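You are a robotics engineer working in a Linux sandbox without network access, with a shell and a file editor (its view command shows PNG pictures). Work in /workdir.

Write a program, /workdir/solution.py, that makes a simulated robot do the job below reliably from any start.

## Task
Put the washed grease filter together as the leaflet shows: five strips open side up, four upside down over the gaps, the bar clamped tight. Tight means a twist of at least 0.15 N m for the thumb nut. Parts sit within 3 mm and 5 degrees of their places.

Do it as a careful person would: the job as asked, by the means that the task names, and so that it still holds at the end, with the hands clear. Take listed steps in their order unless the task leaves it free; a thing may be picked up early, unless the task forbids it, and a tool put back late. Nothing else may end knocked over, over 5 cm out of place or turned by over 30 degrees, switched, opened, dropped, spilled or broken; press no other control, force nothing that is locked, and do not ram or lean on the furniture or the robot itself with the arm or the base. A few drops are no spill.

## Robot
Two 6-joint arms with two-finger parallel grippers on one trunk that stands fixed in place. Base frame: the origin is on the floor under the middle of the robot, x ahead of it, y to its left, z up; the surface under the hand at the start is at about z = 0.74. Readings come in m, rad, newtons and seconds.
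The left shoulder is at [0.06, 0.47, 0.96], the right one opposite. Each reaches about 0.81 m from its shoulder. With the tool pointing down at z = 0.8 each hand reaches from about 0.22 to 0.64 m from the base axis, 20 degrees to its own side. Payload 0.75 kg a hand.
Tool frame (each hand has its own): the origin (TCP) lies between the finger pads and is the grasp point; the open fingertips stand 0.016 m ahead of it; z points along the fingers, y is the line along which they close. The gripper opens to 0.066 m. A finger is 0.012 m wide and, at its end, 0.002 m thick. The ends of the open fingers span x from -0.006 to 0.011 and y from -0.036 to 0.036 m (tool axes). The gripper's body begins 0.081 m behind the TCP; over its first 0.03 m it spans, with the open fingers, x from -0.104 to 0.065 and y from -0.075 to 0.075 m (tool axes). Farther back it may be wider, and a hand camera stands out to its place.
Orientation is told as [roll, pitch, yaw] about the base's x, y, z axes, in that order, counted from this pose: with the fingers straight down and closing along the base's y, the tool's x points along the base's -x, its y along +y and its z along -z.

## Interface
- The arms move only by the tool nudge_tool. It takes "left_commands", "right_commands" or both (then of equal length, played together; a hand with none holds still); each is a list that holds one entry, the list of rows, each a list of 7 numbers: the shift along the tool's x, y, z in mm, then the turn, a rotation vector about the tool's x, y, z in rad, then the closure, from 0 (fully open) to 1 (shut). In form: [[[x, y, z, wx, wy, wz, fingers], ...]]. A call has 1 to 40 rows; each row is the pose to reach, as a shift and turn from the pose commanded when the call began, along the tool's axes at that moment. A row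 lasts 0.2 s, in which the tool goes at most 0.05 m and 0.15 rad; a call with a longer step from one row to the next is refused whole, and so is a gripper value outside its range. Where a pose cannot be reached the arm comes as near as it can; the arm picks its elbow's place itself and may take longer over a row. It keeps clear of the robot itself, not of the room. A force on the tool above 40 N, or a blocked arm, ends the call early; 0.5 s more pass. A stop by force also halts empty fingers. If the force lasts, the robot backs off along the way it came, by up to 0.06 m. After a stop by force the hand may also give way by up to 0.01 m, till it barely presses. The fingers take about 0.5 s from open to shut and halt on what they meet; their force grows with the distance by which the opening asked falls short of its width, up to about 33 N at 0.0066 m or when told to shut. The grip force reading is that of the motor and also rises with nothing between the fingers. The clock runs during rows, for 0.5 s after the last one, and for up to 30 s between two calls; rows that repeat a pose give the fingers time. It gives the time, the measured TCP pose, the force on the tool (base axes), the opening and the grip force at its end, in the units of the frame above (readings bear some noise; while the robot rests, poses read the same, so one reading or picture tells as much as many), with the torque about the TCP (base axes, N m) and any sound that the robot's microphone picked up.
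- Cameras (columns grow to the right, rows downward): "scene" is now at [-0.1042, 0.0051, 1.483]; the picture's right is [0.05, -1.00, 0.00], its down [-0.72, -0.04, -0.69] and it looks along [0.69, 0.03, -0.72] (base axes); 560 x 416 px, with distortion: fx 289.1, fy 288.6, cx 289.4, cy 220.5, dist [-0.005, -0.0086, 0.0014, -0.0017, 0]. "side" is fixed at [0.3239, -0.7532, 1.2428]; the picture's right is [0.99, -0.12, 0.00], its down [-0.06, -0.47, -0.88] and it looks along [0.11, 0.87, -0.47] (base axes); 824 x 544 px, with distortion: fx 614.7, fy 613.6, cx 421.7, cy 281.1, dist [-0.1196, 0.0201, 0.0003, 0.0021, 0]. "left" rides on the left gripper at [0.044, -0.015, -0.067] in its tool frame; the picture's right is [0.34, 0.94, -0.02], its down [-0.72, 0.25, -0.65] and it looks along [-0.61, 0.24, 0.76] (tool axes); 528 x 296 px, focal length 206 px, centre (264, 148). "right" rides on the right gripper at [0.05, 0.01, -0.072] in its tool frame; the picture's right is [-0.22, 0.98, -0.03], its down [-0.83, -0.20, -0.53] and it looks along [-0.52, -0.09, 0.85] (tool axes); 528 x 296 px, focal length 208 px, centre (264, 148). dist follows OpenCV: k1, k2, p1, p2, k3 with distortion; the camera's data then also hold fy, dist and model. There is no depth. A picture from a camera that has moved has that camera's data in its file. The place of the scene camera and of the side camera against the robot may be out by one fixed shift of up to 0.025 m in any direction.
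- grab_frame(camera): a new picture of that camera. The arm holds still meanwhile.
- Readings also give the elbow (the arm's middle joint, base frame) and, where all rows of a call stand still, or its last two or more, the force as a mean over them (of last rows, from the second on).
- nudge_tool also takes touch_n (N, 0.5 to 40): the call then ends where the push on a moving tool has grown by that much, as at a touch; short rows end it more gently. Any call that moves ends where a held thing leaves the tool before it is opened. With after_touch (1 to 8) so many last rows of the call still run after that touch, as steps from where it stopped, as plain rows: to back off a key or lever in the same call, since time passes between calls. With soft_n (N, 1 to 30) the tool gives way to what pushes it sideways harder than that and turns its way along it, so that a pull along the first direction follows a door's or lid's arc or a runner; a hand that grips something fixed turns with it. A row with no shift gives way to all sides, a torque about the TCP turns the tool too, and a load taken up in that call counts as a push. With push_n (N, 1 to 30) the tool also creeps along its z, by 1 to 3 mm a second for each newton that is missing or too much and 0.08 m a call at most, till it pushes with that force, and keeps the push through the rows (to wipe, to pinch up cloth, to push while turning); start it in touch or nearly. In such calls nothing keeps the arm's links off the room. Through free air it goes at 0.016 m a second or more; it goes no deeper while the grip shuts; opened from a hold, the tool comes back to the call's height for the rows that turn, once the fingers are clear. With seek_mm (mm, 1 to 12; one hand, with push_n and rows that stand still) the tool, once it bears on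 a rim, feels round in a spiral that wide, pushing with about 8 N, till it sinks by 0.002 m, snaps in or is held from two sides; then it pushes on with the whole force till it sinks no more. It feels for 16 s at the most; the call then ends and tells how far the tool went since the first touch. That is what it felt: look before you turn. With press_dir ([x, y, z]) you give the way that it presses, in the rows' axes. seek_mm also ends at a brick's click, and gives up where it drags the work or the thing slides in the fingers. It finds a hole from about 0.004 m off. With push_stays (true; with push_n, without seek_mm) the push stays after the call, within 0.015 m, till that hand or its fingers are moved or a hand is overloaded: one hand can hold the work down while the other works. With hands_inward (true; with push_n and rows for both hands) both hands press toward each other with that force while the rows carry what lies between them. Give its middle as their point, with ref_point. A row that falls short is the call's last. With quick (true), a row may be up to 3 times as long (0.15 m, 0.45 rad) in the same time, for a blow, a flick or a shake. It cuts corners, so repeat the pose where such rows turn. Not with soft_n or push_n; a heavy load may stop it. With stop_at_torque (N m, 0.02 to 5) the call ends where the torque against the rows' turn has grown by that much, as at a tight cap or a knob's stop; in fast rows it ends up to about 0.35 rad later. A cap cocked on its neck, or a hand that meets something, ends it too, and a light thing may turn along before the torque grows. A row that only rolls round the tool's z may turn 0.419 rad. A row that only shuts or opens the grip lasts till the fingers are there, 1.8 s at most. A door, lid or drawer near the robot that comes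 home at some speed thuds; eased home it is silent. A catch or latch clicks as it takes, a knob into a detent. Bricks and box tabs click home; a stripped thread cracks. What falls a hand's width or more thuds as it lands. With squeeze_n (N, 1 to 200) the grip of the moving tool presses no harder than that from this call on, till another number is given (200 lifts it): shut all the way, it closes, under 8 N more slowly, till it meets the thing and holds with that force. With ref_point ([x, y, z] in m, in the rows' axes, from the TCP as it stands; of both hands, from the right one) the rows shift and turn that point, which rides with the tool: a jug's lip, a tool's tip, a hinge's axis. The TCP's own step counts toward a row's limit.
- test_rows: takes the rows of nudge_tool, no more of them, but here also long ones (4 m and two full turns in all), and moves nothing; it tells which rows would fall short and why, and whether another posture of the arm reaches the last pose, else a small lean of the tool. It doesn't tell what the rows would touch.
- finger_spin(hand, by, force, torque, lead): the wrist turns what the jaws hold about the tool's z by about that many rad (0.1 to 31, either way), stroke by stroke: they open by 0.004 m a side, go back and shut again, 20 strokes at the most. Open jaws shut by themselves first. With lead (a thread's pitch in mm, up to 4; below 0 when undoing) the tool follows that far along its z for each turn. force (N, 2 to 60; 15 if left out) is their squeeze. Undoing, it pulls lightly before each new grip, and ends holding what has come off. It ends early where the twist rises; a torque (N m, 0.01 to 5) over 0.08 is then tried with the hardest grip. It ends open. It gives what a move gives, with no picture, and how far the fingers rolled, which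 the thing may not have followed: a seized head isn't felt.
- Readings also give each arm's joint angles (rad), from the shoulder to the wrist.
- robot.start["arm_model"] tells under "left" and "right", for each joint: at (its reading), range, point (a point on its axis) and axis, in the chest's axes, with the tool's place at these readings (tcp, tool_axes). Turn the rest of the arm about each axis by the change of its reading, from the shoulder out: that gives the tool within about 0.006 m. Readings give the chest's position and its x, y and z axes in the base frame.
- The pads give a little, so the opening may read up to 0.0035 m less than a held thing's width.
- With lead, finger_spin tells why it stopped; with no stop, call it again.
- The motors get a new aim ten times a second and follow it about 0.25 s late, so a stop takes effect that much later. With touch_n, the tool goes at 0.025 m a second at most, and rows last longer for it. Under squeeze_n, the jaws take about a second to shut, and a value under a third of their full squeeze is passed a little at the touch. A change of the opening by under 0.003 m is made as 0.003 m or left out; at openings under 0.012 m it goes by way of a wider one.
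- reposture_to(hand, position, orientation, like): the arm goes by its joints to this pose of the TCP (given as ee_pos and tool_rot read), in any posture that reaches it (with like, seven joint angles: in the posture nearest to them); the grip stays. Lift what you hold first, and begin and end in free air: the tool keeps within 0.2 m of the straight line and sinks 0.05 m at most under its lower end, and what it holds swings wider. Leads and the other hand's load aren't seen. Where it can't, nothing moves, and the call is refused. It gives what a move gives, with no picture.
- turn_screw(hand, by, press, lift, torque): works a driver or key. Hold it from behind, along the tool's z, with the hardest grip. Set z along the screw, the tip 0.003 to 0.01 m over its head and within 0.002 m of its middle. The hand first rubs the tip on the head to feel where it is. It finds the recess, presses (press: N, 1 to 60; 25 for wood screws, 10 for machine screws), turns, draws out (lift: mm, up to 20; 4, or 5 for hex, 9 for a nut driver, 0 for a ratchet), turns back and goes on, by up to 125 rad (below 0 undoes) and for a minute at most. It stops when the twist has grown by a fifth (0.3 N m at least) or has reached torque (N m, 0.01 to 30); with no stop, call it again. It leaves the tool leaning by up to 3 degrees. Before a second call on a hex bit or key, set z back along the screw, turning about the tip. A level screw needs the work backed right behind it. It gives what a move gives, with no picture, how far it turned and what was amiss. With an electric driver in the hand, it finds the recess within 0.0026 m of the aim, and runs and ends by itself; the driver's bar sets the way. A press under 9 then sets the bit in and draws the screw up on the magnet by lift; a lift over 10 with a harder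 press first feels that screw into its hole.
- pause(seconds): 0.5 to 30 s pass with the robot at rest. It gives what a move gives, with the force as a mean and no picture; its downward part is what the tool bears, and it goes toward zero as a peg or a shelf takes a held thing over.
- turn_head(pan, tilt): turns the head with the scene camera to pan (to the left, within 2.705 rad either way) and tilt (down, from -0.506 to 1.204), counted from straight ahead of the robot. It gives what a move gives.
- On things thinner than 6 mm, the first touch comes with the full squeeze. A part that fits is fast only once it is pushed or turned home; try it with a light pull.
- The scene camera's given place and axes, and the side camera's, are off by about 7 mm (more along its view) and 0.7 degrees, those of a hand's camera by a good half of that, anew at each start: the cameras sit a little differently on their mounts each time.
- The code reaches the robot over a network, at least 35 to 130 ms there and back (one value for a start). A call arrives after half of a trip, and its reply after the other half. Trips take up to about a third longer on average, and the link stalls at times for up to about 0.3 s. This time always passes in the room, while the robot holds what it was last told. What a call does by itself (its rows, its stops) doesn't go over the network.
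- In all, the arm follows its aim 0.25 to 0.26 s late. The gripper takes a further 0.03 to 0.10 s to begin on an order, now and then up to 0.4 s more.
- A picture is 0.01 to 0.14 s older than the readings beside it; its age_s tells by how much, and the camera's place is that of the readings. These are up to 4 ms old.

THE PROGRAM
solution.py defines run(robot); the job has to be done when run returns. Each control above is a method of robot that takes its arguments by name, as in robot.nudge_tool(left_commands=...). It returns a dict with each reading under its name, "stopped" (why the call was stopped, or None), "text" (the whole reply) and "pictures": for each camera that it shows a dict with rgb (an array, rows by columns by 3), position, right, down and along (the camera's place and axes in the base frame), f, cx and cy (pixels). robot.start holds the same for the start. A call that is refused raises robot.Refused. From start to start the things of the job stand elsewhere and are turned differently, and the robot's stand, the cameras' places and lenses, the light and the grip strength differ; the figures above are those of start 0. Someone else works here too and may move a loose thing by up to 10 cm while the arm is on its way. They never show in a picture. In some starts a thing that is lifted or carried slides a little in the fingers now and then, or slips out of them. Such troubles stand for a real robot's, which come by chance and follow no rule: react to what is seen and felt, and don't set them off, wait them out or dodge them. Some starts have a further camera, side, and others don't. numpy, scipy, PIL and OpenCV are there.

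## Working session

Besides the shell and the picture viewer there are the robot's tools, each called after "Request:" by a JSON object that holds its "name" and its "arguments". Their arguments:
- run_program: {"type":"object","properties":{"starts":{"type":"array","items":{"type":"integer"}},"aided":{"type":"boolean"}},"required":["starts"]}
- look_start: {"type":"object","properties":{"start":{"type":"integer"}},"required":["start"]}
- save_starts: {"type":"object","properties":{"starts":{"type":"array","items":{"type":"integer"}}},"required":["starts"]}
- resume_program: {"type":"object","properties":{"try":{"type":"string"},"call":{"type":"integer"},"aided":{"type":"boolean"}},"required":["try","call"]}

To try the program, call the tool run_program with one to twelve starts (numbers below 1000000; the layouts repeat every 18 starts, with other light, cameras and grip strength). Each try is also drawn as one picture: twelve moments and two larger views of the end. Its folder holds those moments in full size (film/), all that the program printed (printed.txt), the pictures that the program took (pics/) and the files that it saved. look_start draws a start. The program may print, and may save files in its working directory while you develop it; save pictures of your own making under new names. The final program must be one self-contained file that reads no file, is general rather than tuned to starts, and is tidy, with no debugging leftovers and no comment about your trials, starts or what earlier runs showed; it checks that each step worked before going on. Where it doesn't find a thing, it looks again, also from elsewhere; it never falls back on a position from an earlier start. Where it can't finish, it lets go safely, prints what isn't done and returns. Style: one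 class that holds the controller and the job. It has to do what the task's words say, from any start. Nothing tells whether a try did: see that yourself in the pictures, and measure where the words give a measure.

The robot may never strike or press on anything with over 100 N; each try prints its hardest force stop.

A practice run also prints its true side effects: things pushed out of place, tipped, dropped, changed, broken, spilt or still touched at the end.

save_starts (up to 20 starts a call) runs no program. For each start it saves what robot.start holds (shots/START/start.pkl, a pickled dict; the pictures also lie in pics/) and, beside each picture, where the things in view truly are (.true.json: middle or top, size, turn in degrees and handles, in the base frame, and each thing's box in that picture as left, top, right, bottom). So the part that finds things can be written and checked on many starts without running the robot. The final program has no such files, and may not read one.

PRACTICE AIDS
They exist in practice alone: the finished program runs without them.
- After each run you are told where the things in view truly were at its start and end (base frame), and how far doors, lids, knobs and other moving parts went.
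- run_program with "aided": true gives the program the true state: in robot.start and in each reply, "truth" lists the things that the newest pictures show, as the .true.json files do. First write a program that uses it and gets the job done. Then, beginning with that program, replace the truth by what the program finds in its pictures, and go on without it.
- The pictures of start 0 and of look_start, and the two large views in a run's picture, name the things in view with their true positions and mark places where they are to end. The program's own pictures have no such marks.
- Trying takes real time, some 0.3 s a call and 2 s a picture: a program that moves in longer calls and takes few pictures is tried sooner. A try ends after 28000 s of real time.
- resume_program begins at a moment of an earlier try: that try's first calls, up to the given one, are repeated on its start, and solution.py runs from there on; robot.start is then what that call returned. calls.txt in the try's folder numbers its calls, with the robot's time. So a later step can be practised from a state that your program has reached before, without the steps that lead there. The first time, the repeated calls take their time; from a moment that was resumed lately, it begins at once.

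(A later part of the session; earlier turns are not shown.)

```bash
cd /workdir && cat src/f_plan.py
```

```text
    # ------------------------------------------------------------ planning

    def reaches(self, kind, poses):
        """Which grasps of a part are within the arms' length, by hand, pose and grasp."""
        wrists = placed(poses, kind.wrists)
        return np.array([norm(wrists - arm.chain.points[1]) < REACH for arm in self.arms.values()])

    def crowding(self, kind, pose, things, grasps=slice(None)):
        """For each grasp a cost for how near these things are to the hand; infinite if too near."""
        points = apply(pose, kind.hands[grasps])
        room = self.height_over_ground(points) + 0.001
        for thing in things:
            if ground_gap(pose[None, :3, 3], thing) < 0.2:
                room = np.minimum(room, distances(points, thing.pose, thing.shape.blocks))
        tips, rest = room[..., :12].min(-1), room.min(-1)
        cost = 900 * (0.002 - tips).clip(min=0) + 1100 * (0.001 - rest).clip(min=0)
        clear = (self.leaflet_clearance(points) > 0) & (body_clearance(points) > 0)
        return np.where((tips > -0.001) & (rest > -0.0025) & clear, cost, np.inf)

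    def pick_costs(self, part, *ignored):
        """The cost of taking a part from where it lies, by hand and grasp."""
        kind = part.kind
        costs = kind.costs + self.crowding(kind, part.pose, self.neighbours(part, *ignored))
        for wrist in self.mishaps:
            apart = norm(apply(part.pose, kind.wrists) - wrist)
            costs += COST.mishap * np.exp(-(apart / 0.02) ** 2)
        wrists = [wrist_of(part.pose @ grasp.approach) for grasp in kind.grasps]
        return np.array([np.where(norm(wrists - arm.chain.points[1]) < REACH, costs, np.inf)
                         for arm in self.arms.values()])

    def place_costs(self, kind, goals, seat=None):
        """Nought where a grasp will do at a goal, else infinite, by hand, goal, turn and grasp."""
        fine = self.reaches(kind, np.asarray(goals)[..., None, :, :] @ np.array(kind.turns))
        if seat and seat.name == "nut":
            fine &= np.array([grasp.lean == 0 for grasp in kind.grasps])
        if seat and seat.name == "lower strip" and abs(seat.pose[0, 3]) > 1.5 * PITCH * self.size:
            inward = np.array([g.pose[1, 3] for g in kind.grasps]) * np.sign(seat.pose[0, 3])
            fine &= np.array([inward, -inward]) > 0.01
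        return np.where(fine, np.float32(0), np.float32(np.inf))

    def plan_move(self, part, goal, seat=None):
        """The easiest way for one hand to bring a part to goal, or None."""
        costs = part.picks[:, None] + self.place_costs(part.kind, goal, seat)
        best, limit = None, np.inf
        for index in np.argsort(costs, axis=None, kind="stable"):
            side, turning, k = np.unravel_index(index, costs.shape)
            cost, hand, grasp = costs.flat[index], list(HANDS)[side], part.kind.grasps[k]
            if cost >= limit:
                break
            end = goal @ part.kind.turns[turning]
            ends = [self.posture(hand, pose)
                    for pose in (part.pose @ grasp.approach, end @ grasp.pose)]
            if ends[0] is not None and ends[1] is not None:
                cost += 0.08 * abs(ends[0][5] - ends[1][5]) + 0.02 * abs(ends[1][5])
                if not seat:
                    cost += self.crowding(part.kind, end, self.neighbours(part), k)
                if cost < limit:
                    best = Record(part=part, hand=hand, grasp=grasp, goal=end, seat=seat, cost=cost,
                                  onward=None)
                    limit = cost
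        return best

    def plan_first(self, part, goals, costs, seats=()):
        """A move to the cheapest of these goals that turns out to be possible, and from which the
        part can go on to one of the seats."""
        for index in np.argsort(costs)[:min(40, np.isfinite(costs).sum())]:
            move = self.plan_move(part, goals[index])
            if move and seats:
                there = Record(kind=part.kind, pose=move.goal)
                there.picks = self.pick_costs(there, part)
                if not any(self.plan_move(there, self.seat_pose(seat), seat) for seat in seats):
                    continue
            if move:
                move.cost = costs[index]
                return move
        return None

    def free_spots(self, kind, things):
        """Poses on the board in which a part lies clear of these things, and a cost for each."""
        places = apply(self.board.pose, lattice(
            self.board.shape.bounds * (1, 1, 0) + [[0.03, 0.03, 0], [-0.03, -0.03, 0]], 0.02)[::2])
        turns = [turn(z=a) for a in np.arange(1 if kind.name == "nut" else 8) * np.pi / 8]
        spots = np.array([rigid(self.frame.pose[:3, :3], (*place[:2], self.level)) @ turning
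                          for place in places for turning in turns])
        points = placed(spots, footprint(kind.shape))
        overhang = distances(points, self.board.pose, self.board.shape.solids).max(-1)
        room = np.min([ground_gap(points, thing) for thing in things] + [np.ones(len(spots))], 0)
        fine = (room > 0.012) & (overhang < 0.2 * kind.shape.bounds[1, 0])
        fine &= spots[:, 0, 3] > DECK.front + 0.1
        return spots[fine], (30 * (0.035 - room).clip(min=0) + 30 * overhang)[fine]

    def plan_relay(self, part, seats):
        """A move that lays a part down where it is easy to take on to one of the seats."""
        kind = part.kind
        spots, costs = self.free_spots(kind, self.things(part))
        onward = [self.place_costs(kind, self.seat_pose(seat), seat) for seat in seats]
        onward = np.min(onward, (0, 2)) + kind.costs
        costs += np.where(self.reaches(kind, spots), onward[:, None], np.inf).min((0, 2))
        costs += 0.6 * (self.place_costs(kind, spots).min(2) + part.picks[:, None]).min((0, 2))
        costs += COST.relay * (1 + part.relays) + norm((spots - part.pose)[:, :3, 3])
        return self.plan_first(part, spots, costs, seats)

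    def plan_clearing(self, part, avoid=()):
        """A move that lays a part down nearby, away from some more places."""
        spots, costs = self.free_spots(part.kind, self.things(part) + list(avoid))
        costs += (self.place_costs(part.kind, spots).min(2) + part.picks[:, None]).min((0, 2))
        costs += np.where(self.reaches(part.kind, spots), part.kind.costs, np.inf).min((0, 2))
        return self.plan_first(part, spots, costs + 4 * norm((spots - part.pose)[:, :3, 3]))

    def plan_turning(self, part):
        """For a strip that lies on a wrong side, a move that rolls it a quarter turn: it passes
        from one hand to the other while both lean inward, and the second lays it down."""
        if self.missing(part.kind.name) >= 0:
            return None
        tipped = self.kinds["tipped strip"]
        kind = self.kinds[max(ROLLS, key=self.missing)] if part.kind is tipped else tipped
        meeting, picks = shift(z=self.level) @ shift(*MEETING), self.pick_costs(part)
        sides, moves = np.array([[1], [-1]]), []
        for side, end, *flips in itertools.product((1, -1), (1, -1), (0, np.pi), (0, np.pi)):
            given, taken = (
                meeting @ turn(x=lean * np.pi / 4) @ turn(z=flip) @ shift(*-k.shape.bounds.mean(0))
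                for k, lean, flip in zip((part.kind, kind), (-side, side), flips))
            if open_side(part.kind, given) @ open_side(kind, taken) < 0:
                continue
            apart = keeps_to(part.kind, inverse(meeting) @ given, end) > 0.022
            apart &= [grasp.depth > 0.01 for grasp in part.kind.grasps]
            part.picks = np.where((sides == side) & apart, picks, np.inf)
            if move := self.plan_move(part, given):
                end = np.sign((move.goal @ move.grasp.pose - meeting)[0, 3])
                apart = keeps_to(kind, inverse(meeting) @ taken, -end) > 0.04
                apart &= [min(grasp.width, grasp.depth) > 0.01 for grasp in kind.grasps]
                move.onward = self.plan_clearing(Record(
                    kind=kind, shape=kind.shape, pose=taken, relays=0,
                    picks=np.where((sides != side) & apart, kind.costs, np.inf)))
                moves += [move] * bool(move.onward)
        part.picks = picks
        return min(moves, key=lambda move: move.cost + 0.5 * move.onward.cost, default=None)

    def work_left(self, frames):
        """For each of these poses of the frame, about what filling its open seats would cost."""
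        total = np.zeros(len(frames))
        moved = [Record(pose=pose, shape=self.frame.shape) for pose in frames]
        for stage, seats in enumerate(self.stages()):
            kind, parts = self.kinds[seats[0].name], self.loose(seats[0].name)
            if not parts:
                continue
            spots, _ = self.free_spots(kind, self.loose())
            shared = (self.reaches(kind, spots) & (kind.costs < COST.easy)).any(2).all(0)
            points = placed(spots[shared], footprint(kind.shape, 0.05))
            relay = [COST.relay if (ground_gap(points, other) > 0.02).any() else np.inf
                     for other in moved]
            picks = [np.where([[ground_gap(outline(part), other) > 0.018] for other in moved],
                              self.pick_costs(part, self.frame)[:, None], part.picks[:, None])
                     for part in parts]
            pairs = np.zeros((len(frames), len(seats), len(parts)))
            for row, seat in enumerate(seats):
                place = self.place_costs(kind, frames @ seat.pose, seat).min(2)
                for column, pick in enumerate(picks):
                    pairs[:, row, column] = np.minimum((place + pick).min((0, 2)),
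                                                       (place + kind.costs).min((0, 2)) + relay)
            if stage == 0:
                total += pairs.min((1, 2)).clip(max=40)
            for k, costs in enumerate(pairs.clip(max=COST.out_of_reach)):
                total[k] += (0.4 if stage else 1) * costs[linear_sum_assignment(costs)].sum()
        return total

    def plan_slide(self, needed):
        """A move that slides the frame to where the work is easier, or clears its way there."""
        frame, loose = self.frame, self.loose()
        steps = 0.02 * np.array(list(itertools.product(range(-14, 15), range(-4, 5))))
        steps = steps[np.abs(steps[:, 1]) <= 0.02 + 0.5 * np.abs(steps[:, 0])]
        frames = np.array([frame.pose @ shift(*step) for step in steps])
        work, here = self.work_left(frames), norm(steps).argmin()
        staying = np.inf if needed else work[here]
        overhang = distances(placed(frames, corners(frame.shape.bounds)[::2]), self.board.pose,
                             self.board.shape.solids).max(-1)
        costs = work + COST.slide + norm(steps * (6, 15))
        costs += (self.place_costs(frame.kind, frames).min(2) + frame.picks[:, None]).min((0, 2))
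        costs[(overhang > max(0.01, overhang[here])) | (norm(steps) < 0.03)] = np.inf
        sweeps = [[Record(pose=between(frame.pose, pose, share), shape=frame.shape)
                   for share in (0.3, 0.65, 1)] for pose in frames]
        prints = [outline(part) for part in loose]
        margins = [min(0.01, ground_gap(points, frame) - 0.003) for points in prints]
        blockers = [[part for part, points, margin in zip(loose, prints, margins)
                     if any(ground_gap(points, swept) < margin for swept in sweep)]
                    for sweep in sweeps]
        costs += [(COST.relay + 1) * len(parts) for parts in blockers]
        for k in np.argsort(costs)[:min(10, (costs < staying).sum())]:
            move = (self.plan_clearing(blockers[k][0], sweeps[k]) if blockers[k]
                    else self.plan_move(frame, frames[k]))
            if move:
                return move
        return None

    def stages(self):
        """The open seats, kind by kind in the leaflet's order."""
        open_seats = [seat for seat in self.seats if seat.part is None]
        return [list(seats) for _, seats in itertools.groupby(open_seats, lambda seat: seat.name)]

    def plan_tidying(self, seats):
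        """A move for the topmost part that lies in the frame or on something, if there is one."""
        strays = [part for part in self.loose() if ground_gap(outline(part), self.frame) < -0.005
                  or outline(part)[:, 2].max() > self.level + 0.012]
        for part in sorted(strays, key=lambda part: -middle(part)[2]):
            part.picks = self.pick_costs(part)
            seat = next((seat for seat in seats if self.lies_in(part, seat)), None)
            move = seat and self.plan_move(part, self.seat_pose(seat), seat)
            if move := move or self.plan_turning(part) or self.plan_clearing(part):
                return move
        return None

    def plan_next(self):
        """The next move: a part into its seat if that is easy, else what makes it easier."""
        seats = self.stages()[0]
        if move := self.plan_tidying(seats):
            return move
        parts = self.loose(seats[0].name)
        if not parts:
            spare = [part for part in self.loose() if self.missing(part.kind.name) < 0]
            spare = self.loose("tipped strip") or spare
            for plan in (self.plan_turning, self.plan_clearing):
                if moves := list(filter(None, map(plan, spare))):
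                    return min(moves, key=lambda move: move.cost)
            raise Setback(f"no loose {seats[0].name} is to be seen")
        for part in parts:
            part.picks = self.pick_costs(part)
        moves = [self.plan_move(part, self.seat_pose(seat), seat)
                 for part in parts for seat in seats]
        if easy := [move for move in moves if move and move.cost < COST.easy]:
            centre = middle(self.frame)
            return min(easy, key=lambda move: move.cost + 6 * norm(middle(move.part) - centre))
        for thing in [self.frame] + self.loose():
            thing.picks = self.pick_costs(thing)
        moves = list(filter(None, moves + [self.plan_relay(part, seats) for part in parts]))
        slide = self.plan_slide(needed=not moves)
        if slide or moves:
            return slide or min(moves, key=lambda move: move.cost)
        for thing in self.loose():
            gaps = [ground_gap(outline(part), thing) for part in parts if part is not thing]
            if min(gaps, default=1) < 0.02 and (move := self.plan_clearing(thing)):
                return move
        self.phantoms += [(part.kind.name, middle(part)) for part in parts]
        raise Setback(f"neither hand can bring the next {seats[0].name} to its place")
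```

```bash
cd /workdir && cat src/g_handle.py src/h_nuts.py
```

```text
    # ------------------------------------------------------------ handling

    def inspect(self, hand, part, grasp):
        """Looks at a loose part from aside and from just above; tells if it has hardly moved."""
        was, shoulder = middle(part), self.arms[hand].chain.points[1]
        aside = part.pose[:3, 1] * np.sign(part.pose[:3, 1] @ (shoulder - was))
        yaw = np.arctan2(-aside[1], -aside[0])
        views = self.tour(hand, [(was, 0.09 * aside + (0, 0, 0.18), yaw)])
        self.travel(hand, shift(z=0.04) @ part.pose @ grasp.approach)
        views.append(self.look(hand))
        self.relocate(views, part)
        proof = min(part.proof * right_way_up(views, part),
                    0.1 + support(views[-1:], part.shape, part.pose, self.around(part)))
        DEBUG('   found', ERR(self, part), '%.2f %.2f' % (part.proof, proof), 'moved %.1f' % (norm(middle(part) - was) * 1000))  #D
        if proof < 0.5 or not self.rests(part) or self.overlaps(part):
            self.phantoms.append((part.kind.name, was))
            self.parts = self.things(self.frame, part)
            raise Setback(f"the {part.kind.name} isn't where it was")
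        return norm(middle(part) - was) < 0.006

    def go_round(self, hand, pose, grasp):
        """Goes down with open fingers round a part that lies at this pose."""
        arm, goal = self.arms[hand], pose @ grasp.approach
        above = pose @ shift(z=grasp.depth + 0.008) @ grasp.approach
        arm.grasp, arm.closure = grasp, 1 - grasp.opening / OPEN
        self.follow(hand, line(self.tool(hand), above))
        self.settle(hand, above, (0.0012, 0.0012, 0.003))
        self.follow(hand, line(above, goal, 0.005))
        DEBUG('   down', ((self.tool(hand) - goal)[:3, 3] * 1000).round(1))  #D
        if (self.tool(hand) - goal)[2, 3] > 0.004:
            raise Setback(f"the {hand} hand's fingers didn't get down round the part")

    def grip(self, hand, part, grasp):
        arm = self.arms[hand]
        self.go_round(hand, part.pose, grasp)
        self.set_gap(hand, 0)
        DEBUG('   gap %.1f of %.1f' % (self.gap(hand) * 1000, grasp.width * 1000), self.reading[hand + '_grasp_force'])  #D
        if not -0.005 < self.gap(hand) - grasp.width < 0.003:
            self.phantoms.append((part.kind.name, middle(part)))
            raise Setback(f"the fingers didn't close on the {part.kind.name}")
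        arm.part, arm.refuge, part.shape = part, self.tool(hand), part.kind.shape
        arm.hold = inverse(self.tool(hand)) @ part.pose @ grasp.approach @ inverse(grasp.pose)
        arm.hold[1, 3] = inverse(grasp.pose)[1, 3]

    def grip_on_frame(self, hand, part, grasp):
        """Grips the frame or what is fast on it, after a look from just above."""
        self.travel(hand, shift(z=0.04) @ part.pose @ grasp.pose)
        self.track_frame(self.look_with_both(), 0.004)
        self.grip(hand, part, grasp)

    def let_go(self, hand):
        arm = self.arms[hand]
        arm.part = None
        self.set_gap(hand, arm.grasp.opening - 0.001)
        self.follow(hand, line(self.tool(hand), backed_off(self.tool(hand), 0.035), 0.005))
        arm.closure = 0.0

    def check_hold(self, hand, views):
        """Sees how the part lies in the hand, also if it has slid there."""
        arm, part, tool = self.arms[hand], self.arms[hand].part, self.tool(hand)
        for view in views:
            view.pose = tool @ inverse(view.tools[hand]) @ view.pose
        slack = np.diag([0.0012, 0.0007, 0.0015, 0.004 + 0.8 * arm.grasp.width, 0.05, 0.01])
        root = adjoint(inverse(arm.hold) @ shift(*TIP)) @ slack
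        guesses = [(tool @ arm.hold, root * factors)
                   for factors in (1, (5, 1, 3, 3, 3, 1), (13, 1, 2, 1, 1, 1))]
        DUMP(self, hand, views)  #D
        proof, part.pose = best_fit(views, part.shape, guesses, self.things(part), 0.04)
        DEBUG('   hold %.2f' % proof, (to_vector(shift(*-TIP) @ inverse(self.tool(hand)) @ part.pose @ inverse(arm.hold) @ shift(*TIP)) * 1000).round(1), ERR(self, part))  #D
        if proof < 0.42:
            raise Setback(f"the {part.kind.name} isn't seen in the hand")
        arm.hold = inverse(tool) @ part.pose

    def size_up(self, hand, seat, within):
        """Comes down to just over a seat and sees how the frame and the held part truly lie. The
        other hand looks while the part is high, so that its ends stand out from the frame."""
        arm, other, place = self.arms[hand], OTHER[hand], self.seat_pose(seat)[:3, 3]
        tool, side = self.frame.pose @ within @ arm.grasp.pose, HANDS[other]
        hull = apply(arm.hold, np.concatenate(arm.part.shape.edges))
        low = apply(tool @ arm.hold, corners(arm.part.shape.bounds))[:, 2].min()
        tool = shift(z=place[2] + seat.depth + 0.01 - low) @ tool
        self.travel(hand, shift(z=0.05) @ tool)
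        self.watch(other, place)
        own, views = [self.look(hand)], [self.look(other)]
        self.follow(hand, line(self.tool(hand), tool))
        own.append(self.look(hand))
        if seat.name == "bar":
            stud = apply(self.frame.pose, self.size * np.r_[side * FRAME.stud_x, 0, FRAME.stud_top])
            views += self.tour(other, [(stud, (x, side * y, z), side * yaw)
                                       for x, y, z, yaw in STUD_VIEWS])
        bare = [without(view, apply(view.tools[hand], hull)) for view in own + views]
        self.track_frame(bare)
        self.fit_frame(bare[:2], 0.001)
        DEBUG('   own', *self.note)  #D
        for view, clear in zip(views, bare[2:]):
            root = 3 * self.play(view, self.frame.pose)
            seen = refine([clear], self.frame.shape, self.frame.pose, root, self.lying())
            view.pose = self.frame.pose @ inverse(seen.pose) @ view.pose
        self.check_hold(hand, own[1:] + views)

    def centre(self, hand, seat, part, grasp):
        """Pushes a strip to the middle of a seat that leaves it play. The fingers go down round it
        and shut just so far that the one behind it comes to its place."""
        goal = max((self.seat_pose(seat) @ turning for turning in part.kind.turns),
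                   key=lambda goal: goal[:3, 0] @ part.pose[:3, 0])
        aside = (inverse(goal) @ part.pose)[1, 3]
        push = np.clip(1.3 * aside, -0.0025, 0.0025)
        self.go_round(hand, goal @ shift(y=aside - push), widened(grasp, 2 * abs(push)))
        miss = (apply(self.tool(hand), TIP) - apply(goal @ grasp.pose, TIP)) @ goal[:3, 1]
        self.set_gap(hand, grasp.width + 2 * abs(miss) * (miss * aside < 0))
        DEBUG('   push aside %.1f miss %.1f gap %.1f of %.1f' % (aside * 1000, miss * 1000, self.gap(hand) * 1000, grasp.width * 1000))  #D
        self.let_go(hand)

    def seek(self, hand, seat):
        """Feels for the stud with the nut that bears on it. Lets go if it went on, and tells so."""
        arm = self.arms[hand]
        self.send(hand, [arm.command] * 2, may_stop=True, push_n=8, seek_mm=4)
        DEBUG(self.reading['text'].split('head pan')[1], ((self.tool(hand) @ arm.hold - self.seat_pose(seat))[:3, 3] * 1000).round(1), self.reading[hand + '_contact_force'])  #D
        arm.command = self.read_pose(hand)
        if (self.tool(hand) @ arm.hold - self.seat_pose(seat))[2, 3] < 0.004:
            arm.part = None
            self.set_gap(hand, arm.grasp.opening, may_stop=True)
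        self.withdraw(hand)
        return arm.part is None

    def lower(self, hand, way, lag):
        """Takes the held part along a way into its seat, and tells whether it went all the way."""
        arm = self.arms[hand]
        ends = apply(arm.hold, 0.8 * arm.part.shape.bounds * (1, 0, 0))
        self.settle(hand, way[0], (0.0008, 0.0008, 0.002), ends)
        for stage, limit in ((way[1:-1], lag), (line(way[-2], way[-1], 0.004), 0.006)):
            self.follow(hand, stage)
            DEBUG('   in', ((self.tool(hand) - stage[-1])[:3, 3] * 1000).round(1), self.reading[hand + '_contact_force'])  #D
            if (self.tool(hand) - stage[-1])[2, 3] > min(limit, 0.006):
                return False
        return True

    def insert(self, hand, seat, within):
        """Lowers the held part into its seat; if it catches, looks again and wiggles it in."""
        arm = self.arms[hand]
        for attempt, (slip, wiggle) in enumerate(INSERTIONS):
            self.size_up(hand, seat, within)
            goal = self.frame.pose @ within
            ways = [goal @ way_in(seat.depth, tilt, slip, wiggle) @ inverse(arm.hold)
                    for tilt in ((-1, 1) if "strip" in seat.name else (0,))]
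            ways = [way for way in ways
                    if all(self.posture(hand, way[k], FULL_REACH) is not None for k in (0, -1))]
            if not ways:
                raise Setback(f"the {seat.name} has turned too far in the fingers")
            ways.sort(key=lambda way: max(stretch(arm.chain, way[0]), 0.56) + 0.02 * way[0, 2, 2])
            if self.lower(hand, ways[attempt // 2 % len(ways)], 0.0038 + wiggle):
                if seat.name == "upper strip":
                    arm.grasp = widened(arm.grasp, 0.004)
                return self.let_go(hand)
            if seat.name == "nut" and self.seek(hand, seat):
                return None
        raise Setback(f"the {seat.name} won't go into its place")

    def lay_down(self, hand, tool):
        """Sets the held part down with the tool at this pose."""
        arm = self.arms[hand]
        self.travel(hand, shift(z=0.015) @ tool)
        self.follow(hand, line(self.tool(hand), shift(z=-0.002) @ tool, 0.004))
        arm.part.pose = tool @ arm.hold
        self.let_go(hand)

    def slide_frame(self, hand, goal):
        arm = self.arms[hand]
        self.follow(hand, line(self.tool(hand), goal @ inverse(arm.hold), 0.006))
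        self.move_frame_to(level_at(self.tool(hand) @ arm.hold, self.level))
        self.let_go(hand)
        self.track_frame(self.look_over(hand, self.frame.pose[:3, 3]), 0.008)

    def look_over(self, hand, place):
        """Pictures of a place on the frame, from two sides and from where the other hand is."""
        target, side = (place + self.frame.pose[:3, 3]) / 2, HANDS[hand]
        views = self.tour(hand, [(target, (-0.12, 0.0, 0.2), 0.0),
                                 (target, (-0.03, 0.13 * side, 0.21), 0.0)])
        return views + [self.look(OTHER[hand])]

    def review(self, views):
        """Checks the fitted parts that are on top or just under the bar; one that doesn't sit well
        counts as loose, and so does what lies on it."""
        filled = [seat for seat in self.seats if seat.part]
        top = filled[-1].name if filled else None
        for seat in filled:
            if seat.turned or seat.name not in (("upper strip", top) if top == "bar" else (top,)):
                continue
            part, place = seat.part, self.seat_pose(seat)
            guesses = [(place, np.diag([0.001, 0.002, 0.0005, 0.01, 0.005, 0.02])),
                       (shift(z=0.007) @ place, np.diag([0.003, 0.003, 0.005, 0.06, 0.08, 0.03]))]
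            part.proof, part.pose = best_fit(views, part.shape, guesses, self.things(part), 0.07)
            play = 0.004 if seat.name != "upper strip" else 0.0027 if top == "bar" else 0.002
            offset = inverse(place) @ part.pose
            if part.proof < 0.45:
                seat.part, self.parts = None, self.things(self.frame, part)
            elif abs(offset[1, 3]) > play or not self.lies_in(part, seat):
                seat.part, part.shape = None, part.kind.whole
            elif self.stages() and self.stages()[0][0].pose[2, 3] < seat.pose[2, 3]:
                seat.part = None
            DEBUG('   seated' if seat.part else '   UNSEATED', '%.2f' % part.proof, (to_vector(offset) * 1000).round(1), TRUE(self, seat))  #D

    def hand_over(self, move):
        """Passes the held strip to the other hand, in which it lies on another side."""
        giver, taker, strip = move.hand, move.onward.hand, move.onward.part
        grasp = widened(move.onward.grasp, 0.006)
        self.park(taker)
        self.travel(giver, move.goal @ move.grasp.pose)
        self.check_hold(giver, [self.look(giver)])
        strip.pose = move.part.pose @ inverse(move.goal) @ strip.pose
        self.travel(taker, backed_off(strip.pose @ grasp.pose, 0.06))
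        guess = strip.pose, spread(0.002, 0.0015, 0.01, 0.02)
        proof, strip.pose = best_fit([self.look(taker)], strip.shape, [guess], (), 0)
        DEBUG('   taker %.2f' % proof, (to_vector(inverse(guess[0]) @ strip.pose) * 1000).round(1), ERR(self, strip))  #D
        if proof < 0.42:
            raise Setback("the strip to be turned isn't seen between the hands")
        self.grip(taker, strip, grasp)
        self.arms[taker].refuge = move.onward.goal @ grasp.pose
        self.parts = self.things(self.frame, move.part) + [strip]
        self.let_go(giver)
        self.park(giver)

    def relay(self, move):
        """Takes a part to another spot on the board, through both hands if it is to be turned."""
        self.grip(move.hand, move.part, move.grasp)
        if move.onward:
            self.hand_over(move)
            move = move.onward
        hand, part, arm = move.hand, move.part, self.arms[move.hand]
        arm.refuge = move.goal @ move.grasp.pose
        self.travel(hand, shift(z=0.055) @ arm.refuge)
        self.check_hold(hand, self.look_with_both())
        tool = move.goal @ inverse(arm.hold)
        self.lay_down(hand, arm.refuge if self.posture(hand, tool, FULL_REACH) is None else tool)
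        part.pose, part.relays = move.goal, part.relays + 1

    def fit(self, move):
        """Puts a part into its seat, or centres one that is there, and sees how it sits."""
        hand, part, seat = move.hand, move.part, move.seat
        within = inverse(self.frame.pose) @ move.goal
        if self.lies_in(part, seat):
            self.track_frame([self.look(hand)])
            self.centre(hand, seat, part, move.grasp)
        else:
            self.grip(hand, part, move.grasp)
            self.insert(hand, seat, within)
        seat.part, part.pose = part, self.seat_pose(seat)
        views = self.look_over(hand, move.goal[:3, 3])
        self.track_frame(views)
        self.review(views)

    def make(self, move):
        hand, part, seat, grasp = move.hand, move.part, move.seat, move.grasp
        DEBUG('MOVE', part.kind.name, hand, 'cost %.1f lean %.2f' % (move.cost, move.grasp.lean), (apply(move.grasp.pose, TIP) * 1000).round(), 'seat %.0f' % (seat.pose[0, 3] * 1000) if seat else move.goal[:2, 3], 'call', len(self.robot.log)); SAVE(self)  #D
        self.watch(OTHER[hand], move.goal[:3, 3], part.pose @ grasp.pose, move.goal @ grasp.pose)
        if part is not self.frame and not self.inspect(hand, part, grasp):
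            return
        self.mishaps.append(wrist_of(part.pose @ grasp.pose))
        if part is self.frame:
            self.grip_on_frame(hand, part, grasp)
            self.slide_frame(hand, move.goal)
        elif seat is None:
            self.relay(move)
        else:
            self.fit(move)
        self.mishaps.pop()

    # ------------------------------------------------------------ the nuts

    def twist_after(self, hand, angle):
        """Turns the fingertips on clockwise. Gives the torque against that, friction included."""
        self.send(hand, [self.arms[hand].command @ shift(*TIP) @ turn(z=angle) @ shift(*-TIP)] * 2)
        return self.reading[f"{hand}_wrist_torque"][2]

    def wind_back(self, hand, seat):
        """The pose of a nut on its stud, turned so that the wrist has a whole stroke ahead."""
        arm = self.arms[hand]
        sunk = min(seat.turned / (2 * np.pi) * NUT.lead, FRAME.thread - FRAME.tight)
        pose = shift(z=-self.size * sunk) @ self.seat_pose(seat)
        angles = backward(arm.chain, pose @ seat.part.kind.grasps[0].pose, self.angles(hand))
        return pose @ turn(z=2.75 - HANDS[hand] * (angles - arm.offsets)[5])

    def stroke(self, hand, seat, idle):
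        """Grips a nut and turns it till it resists or the wrist is spent. Gives the twist reached.
        It bears down on the nut, which keeps the frame from turning along."""
        nut, grasp, twist = seat.part, seat.part.kind.grasps[0], 0.0
        nut.pose = self.wind_back(hand, seat)
        self.grip_on_frame(hand, nut, grasp)
        self.arms[hand].part = None
        for angle in np.arange(1, 21) * NUT.step:
            self.follow(hand, [shift(z=-NUT.press) @ nut.pose @ turn(z=-angle) @ grasp.pose])
            seat.turned += NUT.step
            idle.append(self.reading[f"{hand}_wrist_torque"][2])
            DEBUG(' %.0f/%.0f' % (100 * (idle[-1] - np.median(idle)), self.reading[hand + '_contact_force'][2]), end='')  #D
            if idle[-1] - np.median(idle) > TWIST.felt:
                twist = self.pull_tight(hand, np.median(idle))
                if twist > TWIST.felt:
                    break
        DEBUG(' z %.1f' % ((self.tool(hand) - nut.pose @ grasp.pose)[2, 3] * 1000))  #D
        self.let_go(hand)
        return twist

    def pull_tight(self, hand, friction):
        """Turns on in small steps, and gives the greatest mean twist of three readings in a row."""
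        twists, best = [self.twist_after(hand, 0.025) - friction for _ in range(2)], 0.0
        for _ in range(10):
            twists.append(self.twist_after(hand, 0.025) - friction)
            best = max(best, np.mean(twists[-3:]))
            if not TWIST.felt < best < TWIST.aim:
                break
        DEBUG('   twists', np.int32(np.array(twists) * 100), end='')  #D
        return best

    def screw_on(self, seat):
        """Runs a nut down its stud stroke by stroke, and tightens it."""
        nut, place = seat.part, self.seat_pose(seat)
        hand = self.nearest_hand(place)
        DEBUG('SCREW', hand, 'call', len(self.robot.log)); SAVE(self)  #D
        self.watch(OTHER[hand], self.frame.pose[:3, 3], place)
        self.travel(hand, shift(z=0.04) @ self.wind_back(hand, seat) @ nut.kind.grasps[0].pose)
        idle, twists = [self.twist_after(hand, NUT.step) for _ in range(12)], []
        DEBUG('   friction %.2f' % np.median(idle))  #D
        for _ in range(18):
            twists.append(self.stroke(hand, seat, idle))
            pulls = sum(twist > TWIST.felt for twist in twists)
            if max(twists) >= (TWIST.aim if pulls < 3 else TWIST.enough) or pulls == 8:
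                break
        views = self.look_over(hand, place[:3, 3])
        self.track_frame(views, 0.006)
        guess = nut.pose, spread(0.0005, 0.003, 0.01, 0.001)
        proof, nut.pose = best_fit(views, nut.shape, [guess], self.things(nut), 0)
        height = nut.pose[2, 3] - self.level - self.size * FRAME.tight
        DEBUG('   NUT turns %.1f proof %.2f height %.1f' % (seat.turned / 6.283, proof, height * 1000), np.round(twists, 2), TRUE(self, seat))  #D
        if proof < 0.45 or height > 0.003:
            seat.turned = 0.0
            raise Setback("a nut hasn't run down its stud")
        seat.twist = max(twists, default=0.0)
        if seat.twist < TWIST.enough:
            raise Setback("a nut hasn't come tight")

    # ------------------------------------------------------------ the job

    def slack_nuts(self):
        return [seat for seat in self.seats
                if seat.name == "nut" and seat.part and seat.twist < TWIST.enough]

    def assemble(self):
        for _ in range(45):
            if slack := self.slack_nuts():
                self.screw_on(slack[0])
            elif self.stages():
                self.make(self.plan_next())
            else:
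                return
        raise Setback("the parts don't stay in their places")

    def free_hands(self):
        """Lays down what is still held where there is room for it, and opens both hands."""
        for hand, arm in self.arms.items():
            if arm.part is self.frame or (arm.part and self.gap(hand) < 0.5 * arm.grasp.width):
                arm.part = None
            if not arm.part:
                self.set_gap(hand, self.gap(hand) + 0.007, may_stop=True)
            self.withdraw(hand)
        for hand, arm in self.arms.items():
            if arm.part:
                self.park(OTHER[hand])
                self.lay_down(hand, arm.refuge)
            self.set_gap(hand, OPEN)

    def attempt(self, *steps):
        try:
            for step in steps:
                step()
        except (Setback, self.robot.Refused) as setback:
            print(f"Setback: {setback}")
            DEBUG('   at call', len(self.robot.log) - 1); self.seats and SAVE(self)  #D
            return False
        return True

    def run(self):
        for _ in range(MAX_SETBACKS):
            preparing = () if self.seats else (self.get_ready,)
            if self.attempt(self.free_hands, *preparing, self.take_stock, self.assemble):
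                break
        for _ in range(3):
            if self.attempt(self.free_hands, self.park_both):
                break
        undone = [f"one {seat.name} isn't in its place" for seat in self.seats if not seat.part]
        undone += ["one nut isn't tight"] * len(self.slack_nuts())
        if undone or not self.seats:
            print("Not done:", "; ".join(undone) or "nothing is put together")
        else:
            print("The filter is put together and both nuts are tight.")
```

```bash
cd /workdir && cat src/e_find.py; cat dev/harness.py dev/e7.py dev/e3.py dev/e2.py
```

```text
    # ------------------------------------------------------------ finding things

    def things(self, *but):
        return [thing for thing in (self.frame, *self.parts) if all(thing is not b for b in but)]

    def lying(self):
        return self.things(self.frame, *(arm.part for arm in self.arms.values()))

    def fitted(self):
        return [seat.part for seat in self.seats if seat.part]

    def loose(self, name=None):
        return [part for part in self.things(self.frame, *self.fitted())
                if name in (None, part.kind.name)]

    def neighbours(self, part, *but):
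        """The things that stay behind when this one is moved."""
        return self.loose() if part is self.frame else self.things(part, *but)

    def height_over_ground(self, points):
        return np.minimum(distances(points, self.board.pose, self.board.shape.solids),
                          points[..., 2] - self.level + BOARD.z)

    def seat_pose(self, seat):
        return self.frame.pose @ seat.pose

    def lies_in(self, part, seat):
        """Whether a part is down in a seat of its kind, if maybe off its middle."""
        offset = inverse(self.seat_pose(seat)) @ part.pose
        height = apply(offset, corners(part.shape.bounds)[::2])[:, 2].max()
        return part.kind.name == seat.name and norm(offset[:2, 3]) < 0.006 and height < 0.006

    def leaflet_clearance(self, points):
        """The least height of points over the leaflet, which leans back from behind the board."""
        if self.board is None:
            return 1.0
        along, across, height = np.moveaxis(apply(inverse(self.board.pose), points), -1, 0)
        behind = across * np.sign(self.board.pose[0, 1]) - self.board.shape.bounds[1, 1]
        return np.min(height + 0.03 - 1.2 * behind, axis=-1, initial=1.0,
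                      where=(behind > 0) & (np.abs(along) < 0.27))

    def find_frame(self):
        """Finds the frame roughly, with the head's camera or else with a hand's."""
        sizes, level = (0.86, 0.92, 0.98, 1.04), 0.75
        looks = ((0.1, 0.9, None), (-0.1, 1.0, None), (0, 0.9, "left"), (0, 0.9, "right"))
        for pan, tilt, hand in looks:
            self.reading = self.robot.turn_head(pan=pan, tilt=tilt)
            if hand:
                aim = np.r_[np.mean(WORK_AREA, axis=1), level]
                self.reposture(hand, self.vantage(hand, aim, (-0.1, 0, 0.42), 0))
                view = self.look(hand)
                self.reposture(hand, parking_pose(hand))
            else:
                view = view_of(self.robot.grab_frame(camera="scene")["pictures"]["scene"])
            fit, size = self.spot_frame(view, level, sizes)
            if fit.score > 0.64:
                return shift(*fit.pose[:3, 3]) @ turn(z=heading(fit.pose) % np.pi), size
        raise Setback("the filter's frame is nowhere to be seen")

    def get_ready(self):
        """Calibrates both arms on the frame and learns the size of the parts."""
        for hand, side in HANDS.items():
            self.reposture(hand, shift(0.36, 0.25 * side, 1.03) @ DOWN)
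            self.calibrate_fingers(hand)
            self.reposture(hand, parking_pose(hand))
        pose, self.size = self.find_frame()
        self.frame, views = Record(pose=pose, shape=frame_shape(self.size)), []
        for hand, side in HANDS.items():
            views += self.tour(hand, [
                (pose[:3, 3] + (0, side * aside, 0.02), (x, side * y, z), side * yaw)
                for aside, x, y, z, yaw in CALIBRATION_VIEWS])
            self.park(hand)
        self.calibrate(views)
        self.level = self.frame.pose[2, 3]
        self.kinds, self.seats = kinds_of(self.size), seats_of(self.size)
        self.frame.kind = self.kinds["frame"]

    def fit_frame(self, views, doubt):
        """Follows the frame to where the views show it, and gives the proof."""
        frame, others = self.frame, self.lying()
        root = spread(doubt, 0.0005, 0.002, 5 * doubt)
        fit = search(views, frame.shape, frame.pose, root, others)
        was = frame.pose  #D
        self.move_frame_to(level_at(fit.pose, self.level))
        self.note = fit.count, (to_vector(inverse(was) @ fit.pose) * 1000).round(1)[[0, 1, 5]]  #D
        return support(views, frame.shape, fit.pose, others)

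    def track_frame(self, views, doubt=0.0025):
        proof = self.fit_frame(views, doubt)
        DEBUG('   frame %.2f' % proof, *self.note)  #D
        if proof < 0.45:
            raise Setback("the frame isn't where it was")

    def refind_frame(self, views):
        plan = plan_view(views, WORK_AREA, self.level + self.size * FRAME.top, 0.003)
        fits = []
        for pose in [self.frame.pose] + rectangles(plan, *self.frame.shape.bounds[1, :2], 6):
            self.move_frame_to(level_at(pose, self.level))
            near = best_views(views, self.frame.shape, self.frame.pose, 4)
            fits.append((self.fit_frame(near, 0.004), self.frame.pose))
        proof, pose = max(fits, key=lambda fit: fit[0])
        self.move_frame_to(pose)
        DEBUG('   refind', np.round([f[0] for f in fits], 2))  #D
        if proof < 0.33:
            raise Setback("the frame is lost from sight")

    def around(self, part):
        return [thing for thing in self.things(part) if norm(middle(thing) - middle(part)) < 0.25]

    def locate(self, views, part, slant=1.0, draws=1500):
        """Fits a loose part, as lying flat if that fits about as well."""
        others, length = self.around(part), part.shape.bounds[1, 0]
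        root = (spread(0.004, 0.005, 0.25, 0.001) if part.kind.name == "nut" else
                np.diag([0.012, 0.005, 0.005, 0.08 * slant, 0.005 * slant / length, 0.03]))
        part.pose = search(views, part.shape, part.pose, root, others, draws).pose
        part.proof = support(views, part.shape, part.pose, others)
        feet = outline(part)[:, 2]
        for height in (self.level, self.level - BOARD.z):
            if part.proof > 0.45 and np.abs(feet + 0.001 - height).max() < 0.007:
                pose = search(views, part.shape, level_at(part.pose, height),
                              spread(0.002, 0.0001, 0.001, 0.01), others, 300).pose
                proof = support(views, part.shape, pose, others)
                if proof > part.proof - 0.1:
                    part.pose, part.proof = pose, max(proof, part.proof)

    def relocate(self, views, part):
        """Fits a known part, as unmoved if that fits about as well."""
        guess = part.pose, spread(0.002, 0.0005, 0.003, 0.01)
        proof, pose = best_fit(views, part.shape, [guess], self.around(part), 0)
        self.locate(views, part)
        if proof > part.proof - 0.04:
            part.pose, part.proof = pose, proof

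    def move_frame_to(self, pose):
        for seat in self.seats:
            if seat.part:
                seat.part.pose = pose @ inverse(self.frame.pose) @ seat.part.pose
        self.frame.pose = pose

    def find_board(self, views):
        """Finds the board's long sides and then its ends. Its hue shows through the empty frame."""
        plan, fits = plan_view(views, WORK_AREA, self.level), []
        hue = plan.colour[..., 1:] / (plan.colour[..., :1] + 16)
        column, row = np.int32((self.frame.pose[:2, 3] - plan.corner) / plan.cell)
        unlike = norm(hue - np.median(hue[row - 20:row + 20, column - 20:column + 20], (0, 1)))
        unlike = unlike.clip(max=np.median(unlike))
        for angle in heading(self.frame.pose) + np.arange(-0.4, 0.4, 0.004):
            warp, _ = turned(plan, angle)
            sides = best_pair(warp(line_evidence(plan, angle)), warp(unlike),
                              2 * BOARD.y / plan.cell)
            fits.append((*sides, angle))
        _, near, far, angle = max(fits)
        warp, place = turned(plan, angle)
        _, first, last = best_pair(warp(line_evidence(plan, angle + np.pi / 2))[near:far].T,
                                   warp(unlike)[near:far].T, 2 * BOARD.x / plan.cell)
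        pose = shift(*place((first + last) / 2, (near + far) / 2), self.level) @ turn(z=angle)
        shape = board_shape((last - first) * plan.cell / 2, (far - near) * plan.cell / 2)
        self.board = Record(pose=pose, shape=shape)

    def candidates(self, views, names, lift):
        """Fits of these kinds of part wherever the views suggest one that far over the board."""
        found, proposals = [], {}
        for name in names:
            kind = self.kinds[name]
            x, y, top = kind.shape.bounds[1].round(4)
            if (x, y) not in proposals:
                rim = (0.1 if name == "bar" else 0.85) * top
                plan = plan_view(views, WORK_AREA, self.level + lift + rim)
                proposals[x, y] = (dark_spots(plan, x, 25) if name == "nut"
                                   else rectangles(plan, x, y, 70))
            for pose in proposals[x, y]:
                outside = ground_gap(pose[None, :3, 3], self.board)
                height = self.level + lift - BOARD.z * np.clip(0.5 + outside / (2 * x), 0, 1)
                part = Record(kind=kind, shape=kind.whole if lift else kind.shape, relays=0,
                              pose=shift(z=height) @ pose)
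                near = best_views(views, kind.shape, part.pose, 4)
                if (outside < 0.15 and near and self.leaflet_clearance(middle(part)[None]) > -0.01
                        and darkness(near, apply(part.pose, kind.shape.dark)) > 0.2):
                    self.locate(near, part, *((2.5, 1500) if lift else (1, 500)))
                    self.weigh(views, part)
                    found.append(part)
        return found

    def weigh(self, views, part):
        """Lowers the proof of a strip that is seen the wrong way up, and of a part where one was
        sought in vain. One that lies on others must suit more views and hide what is under it."""
        if part.proof < 0.35 or part.pose[2, 2] < 0.65:
            part.proof /= 2
            return
        under = [thing for thing in self.things(part) if ground_gap(outline(part), thing) < 0]
        if under or part.pose[2, 3] > self.level + 0.004:
            near = best_views(views, part.shape, part.pose, 8)
            part.shape = part.kind.whole
            part.proof = support(near, part.shape, part.pose, self.around(part))
            part.proof *= 0.97 * opacity(near[:4], part, under)
        misses = sum(name == part.kind.name and norm(place - middle(part)) < 0.008
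                     for name, place in self.phantoms)
        part.proof *= right_way_up(views, part) * 0.88 ** misses

    def rests(self, part):
        """Whether a part would lie on something with both halves, and isn't sunk in the ground."""
        points = footprint(part.shape, 0.005) * (0.6 if part.kind.name == "nut" else 1)
        halves, points = np.outer((-1, 1), points[:, 0]) > -0.015, apply(part.pose, points)
        ground = self.height_over_ground(points)
        gaps = np.min([ground] + [distances(points, thing.pose, self.bulk(thing))
                                  for thing in self.things(part)], axis=0)
        return ground.min() > -0.005 and all(gaps[half].min() < 0.0065 for half in halves)

    def overlaps(self, part):
        """Whether a part would take up room that the ground or something else already has.
        Strips that lie on different sides can reach into each other, but their walls can't cross."""
        core = apply(part.pose, lattice(part.shape.solids[0] if part.kind.name == "bar" else
                                        part.shape.bounds + [[0.003], [-0.003]], 0.006))
        for thing in self.things(part):
            share = (distances(core, thing.pose, self.bulk(thing)) < 0).mean()
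            nested = len({thing.kind.name, part.kind.name} & set(ROLLS)) == 2
            if share > 0.1 and (not nested or share > 0.62 or walls_cross(part, thing)):
                return True
        return (self.height_over_ground(core) < -0.002).mean() > 0.1

    def bulk(self, thing):
        shape = thing.shape
        return shape.blocks if thing.kind.name in ("frame", "bar") else shape.bounds[None]

    def missing(self, name):
        return (sum(name in seat.name for seat in self.seats)
                - sum(name in part.kind.name for part in self.parts))

    def doubtful(self):
        """The loose parts that aren't clearly seen to lie flat on the board."""
        return [part for part in self.loose() if part.proof < 0.66
                or np.ptp([*outline(part)[:, 2], self.level]) > 0.003]

    def take_stock(self):
        """Looks the whole work place over and lists the loose parts anew."""
        views = []
        for hand, side in HANDS.items():
            self.park(OTHER[hand])
            views += self.tour(hand, [(np.r_[x, side * y, self.level], (ahead, 0, 0.3), side * yaw)
                                      for x, y, ahead, yaw in SURVEY_VIEWS])
        self.refind_frame(views)
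        if self.board is None:
            self.find_board(views)
        self.review(best_views(views, self.frame.shape, self.frame.pose, 5))
        before = self.loose()
        self.find_parts(views, before)
        doubtful = self.doubtful()
        DEBUG('stock', *['%s %.2f %s' % (p.kind.name[0], p.proof, ERR(self, p)) for p in self.loose()], sep='\n   ')  #D
        for part in sorted(doubtful, key=lambda part: part.pose[1, 3]):
            hand = self.nearest_hand(part.pose)
            self.park(OTHER[hand])
            views += self.tour(hand, [(middle(part), aside * part.pose[:3, 1] + (0, 0, 0.18), 0.0)
                                      for aside in (-0.08, 0.08)])
        if doubtful:
            self.find_parts(views, before, self.loose())
            DEBUG('restock', *['%s %.2f %s' % (p.kind.name[0], p.proof, ERR(self, p)) for p in self.loose()], sep='\n   ')  #D

    def choose(self, found):
        """Takes the likeliest fits that can lie there together as the loose parts."""
        self.parts, waiting = self.fitted(), [part for part in found if part.proof > 0.5]
        while waiting := [part for part in waiting if self.missing(part.kind.name.split()[-1]) > 0
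                          and not self.overlaps(part)]:
            waiting.sort(key=lambda part: part.proof * (1 if self.rests(part) else 0.72)
                         * (1 if self.missing(part.kind.name) > 0 else 0.88))
            self.parts.append(waiting.pop())

    def hunches(self, found, family):
        """The best few fits, each at a place of its own, for the missing parts of a family."""
        hunches = []
        for part in sorted(found, key=lambda part: -part.proof):
            if (family in part.kind.name and len(hunches) < min(3 * self.missing(family), 5)
                    and all(norm(middle(part) - middle(other)) > 0.015
                            for other in hunches + self.loose()) and not self.overlaps(part)):
                hunches.append(part)
        return hunches

    def tumbled(self, views, found):
        """Fits of strips rolled onto any side and of nuts that lean, near the unclear fits."""
        self.parts, guesses, fits = self.things(self.frame, *self.doubtful()), [], []
        sides = [(name, 0) for name in ROLLS] + [("tipped strip", np.pi)]
        for hunch, (name, flip), roll, aside in itertools.product(
                self.hunches(found, "strip"), sides, (-0.5, 0, 0.5), (-0.011, 0, 0.011)):
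            move = turn(y=-hunch.pose[2, 0]) @ shift(y=aside) @ turn(x=roll) @ turn(z=flip)
            guesses.append((hunch, self.kinds[name], move))
        for hunch, angle in itertools.product(self.hunches(found, "nut"), range(6)):
            guesses.append((hunch, hunch.kind, turn(z=angle) @ turn(y=0.55)))
        for hunch, kind, move in guesses:
            pose = shift(*middle(hunch)) @ turn(z=heading(hunch.pose)) @ move
            fits.append(Record(kind=kind, shape=kind.whole, relays=0,
                               pose=pose @ shift(*-kind.shape.bounds.mean(0))))
            self.locate(best_views(views, hunch.shape, hunch.pose, 4), fits[-1], 1.5)
            self.weigh(views, fits[-1])
        return fits

    def find_parts(self, views, before, hints=()):
        """Looks for the missing parts where they were, on the board and, if some aren't clear,
        on other things and rolled over."""
        self.parts, found = self.fitted(), []
        for part in (*before, *hints):
            again = Record(**vars(part))
            self.relocate(best_views(views, part.shape, part.pose, 4), again)
            self.weigh(views, again)
            if len(found) < len(before) and norm(middle(again) - middle(part)) < 0.005:
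                again.proof *= 1.08
            found.append(again)
        names = [name for name in self.kinds if self.missing(name.split()[-1]) > 0]
        for lift in (0, 0.014, 0.028):
            self.parts = self.fitted()
            found += self.candidates(views, names, lift)
            self.choose(found)
            names = [name for name in names if self.missing(name) > 0
                     or any(part.proof < 0.66 for part in self.loose(name))]
        for _ in range(2):
            found += self.tumbled(views, found)
            self.choose(found)
        self.found = found  #D


# ======== dev harness
import pickle as _pk, time as _tm, traceback as _tb
np.set_printoptions(precision=2, suppress=True, linewidth=200)
DEBUG = print
class _Logged:
    def __init__(s, robot):
        s.r = robot; s.start = robot.start; s.Refused = robot.Refused; s.last = robot.start; s.tag = ''
        s.file = open('log.pkl', 'wb'); _pk.dump(dict(robot.start, tag='start'), s.file); s.log = [0]; s.truth = robot.start.get('truth'); s.job = None
    def __getattr__(s, name):
        if name == 'tf': raise AttributeError(name)
        def call(**kw):
            o = getattr(s.r, name)(**kw)
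            if 't' in o: s.last = o
            if name == 'grab_frame' and o.get('truth') is not None: s.truth = o['truth']
            d = {k: v for k, v in s.last.items() if k not in ('pictures', 'arm_model')}; d.update(o); d.update(tag=s.tag, call=name, kw=kw)
            _pk.dump(d, s.file); s.file.flush(); s.log.append(0); return o
        return call
def run(robot):
    r = _Logged(robot); t0 = _tm.time(); c0 = _tm.process_time()
    try:
        main(r)
    except BaseException:
        print(_tb.format_exc())
    if r.job is not None: _pk.dump((r.job.arms, r.job.size, r.job.frame, r.job.level), open('cal.pkl', 'wb'))
    print('calls', len(r.log), 'rss', __import__('resource').getrusage(0).ru_maxrss // 1000, 'real %.0f cpu %.0f robot %.0f' % (_tm.time() - t0, _tm.process_time() - c0, r.last['t']))
_NAMES = {'tipped strip': 'baffle strip', 'lower strip': 'baffle strip', 'upper strip': 'baffle strip', 'bar': 'clamp bar', 'nut': 'thumb nut', 'frame': 'filter frame'}
def ERR(J, p):
    """estimate minus truth, both relative to the frame, mm in base axes"""
    tr = J.robot.truth
    if not tr: return ''
    f = [t for t in tr if t['name'] == 'filter frame']
    if f: J.robot.tf = f[0]
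    f = J.robot.tf if hasattr(J.robot, 'tf') else J.robot.start['truth'][0]
    c = apply(p.pose, (0, 0, p.kind.shape.bounds[1, 2] / 2))
    T = [t for t in tr + J.robot.start['truth'] if t['name'] == _NAMES.get(p.kind.name, 'baffle strip' if 'strip' in p.kind.name else 'thumb nut')]
    t = min(T, key=lambda t: norm(c - t['centre']))
    e = c - J.frame.pose[:3, 3] - (t['centre'] - np.r_[f['centre'][:2], f['foot_top_z'][0]])
    return 'err %s tilt %.0f/%d' % ((e * 1000).round(1), np.degrees(np.arccos(min(1, p.pose[2, 2]))), t['tilt'])
def TRUE(J, seat):
    """true offset of the nearest part from its seat, in frame axes (mm), z = centre over the frame's foot"""
    tr = J.robot.truth
    if not tr or not hasattr(J.robot, 'tf'): return ''
    f = J.robot.tf; F = shift(*f['centre'][:2], f['foot_top_z'][0]) @ turn(z=heading(J.frame.pose))
    T = [t for t in tr if t['name'] == _NAMES[seat.name] and (seat.name != 'upper strip' or t['tilt'] > 90)]
    if not T: return ''
    t = min(T, key=lambda t: norm(apply(inverse(F), t['centre']) - seat.pose[:3, 3]))
    return 'TRUE %s' % ((apply(inverse(F), t['centre']) - seat.pose[:3, 3] * (1, 1, 0)) * 1000).round(1)
def SAVE(J):
    def slim(p): return Record(**{k: v for k, v in vars(p).items() if k not in ('kind', 'shape', 'picks', 'name')}, name=p.kind.name)
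    idx = lambda p: None if p is None else [q is p for q in J.things()].index(True)
    st = dict(arms={h: Record(**dict(vars(a), part=idx(a.part))) for h, a in J.arms.items()}, size=J.size, level=J.level, board=J.board,
              things=[slim(p) for p in J.things()], seats=[(idx(s.part), (s.turned, s.twist)) for s in J.seats])
    _pk.dump(st, open('state%d.pkl' % (len(J.robot.log) - 1 + getattr(J, 'base', 0)), 'wb'))
def LOAD(r):
    import base64, zlib
    st = _pk.loads(zlib.decompress(base64.b64decode(STATE))); J = r.job = FilterAssembly.__new__(FilterAssembly); J.base = BASE; J.phantoms = []; J.mishaps = []
    J.robot, J.reading, J.arms, J.size, J.level, J.board = r, r.start, st['arms'], st['size'], st['level'], st['board']
    J.kinds, J.seats = kinds_of(J.size), seats_of(J.size); T = st['things']
    for p in T: p.kind = J.kinds[p.name]; p.shape = p.kind.shape
    J.frame, J.parts = T[0], T[1:]
    for s, (i, d) in zip(J.seats, st['seats']): s.part, (s.turned, s.twist) = None if i is None else T[i], d or (0, 0)
    for a in J.arms.values(): a.part = None if a.part is None else T[a.part]
    return J
def FINAL(J):
    J.robot.turn_head(pan=0.0, tilt=0.9); tr = J.robot.grab_frame(camera='scene').get('truth')
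    if not tr or not J.seats: return
    J.robot.tf = [t for t in tr if t['name'] == 'filter frame'][0]
    print('FINAL', ' '.join(TRUE(J, s)[5:].replace('  ', ' ') for s in J.seats[5:]), 'twists', np.round([s.twist for s in J.seats[-2:]], 2))
def DUMP(J, hand, views):
    a = J.arms[hand]
    _pk.dump(dict(hand=hand, poses=[v.pose for v in views], at=[v.at for v in views], hold=a.hold, grasp=a.grasp, tool=J.tool(hand), name=a.part.kind.name, frame=J.frame.pose),
             open('hold%d.pkl' % (len(J.robot.log) - 1), 'wb'))
def main(r):
    import base64, zlib
    def show(k):
        r.grab_frame(camera=CAMS[0]); tr = r.grab_frame(camera=CAMS[1]).get('truth')
        print(k, r.last[CAMS[0] + '_ee_pos'], r.last[CAMS[0] + '_finger_gap'], [(t['centre'], t['tilt'], t['yaw']) for t in tr if t['name'] == 'filter frame' or ('strip' in t['name'] and norm(np.array(t['centre']) - r.last[CAMS[0] + '_ee_pos']) < 0.07)])
    show(-1)
    for k, (name, kw) in enumerate(_pk.loads(zlib.decompress(base64.b64decode(CALLS)))):
        getattr(r, name)(**kw)
        if name != 'grab_frame': show(k)
MAX_SETBACKS = 4
class _Stop(BaseException): pass
def main(r):
    J = LOAD(r); J.arms['left'].part = J.arms['right'].part = None
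    plan = J.plan_next
    def until():
        if not any(J.missing(p.kind.name) < 0 or p.pose[2, 3] > J.level + 0.002 for p in J.loose()) and len(J.parts) == 12: raise _Stop
        return plan()
    J.plan_next = until
    try: J.run()
    except _Stop: FINAL(J)
MAX_SETBACKS=8
def main(r):
    J=r.job=FilterAssembly(r); J.run(); FINAL(J); print('\n'*1+' '*2500)
```

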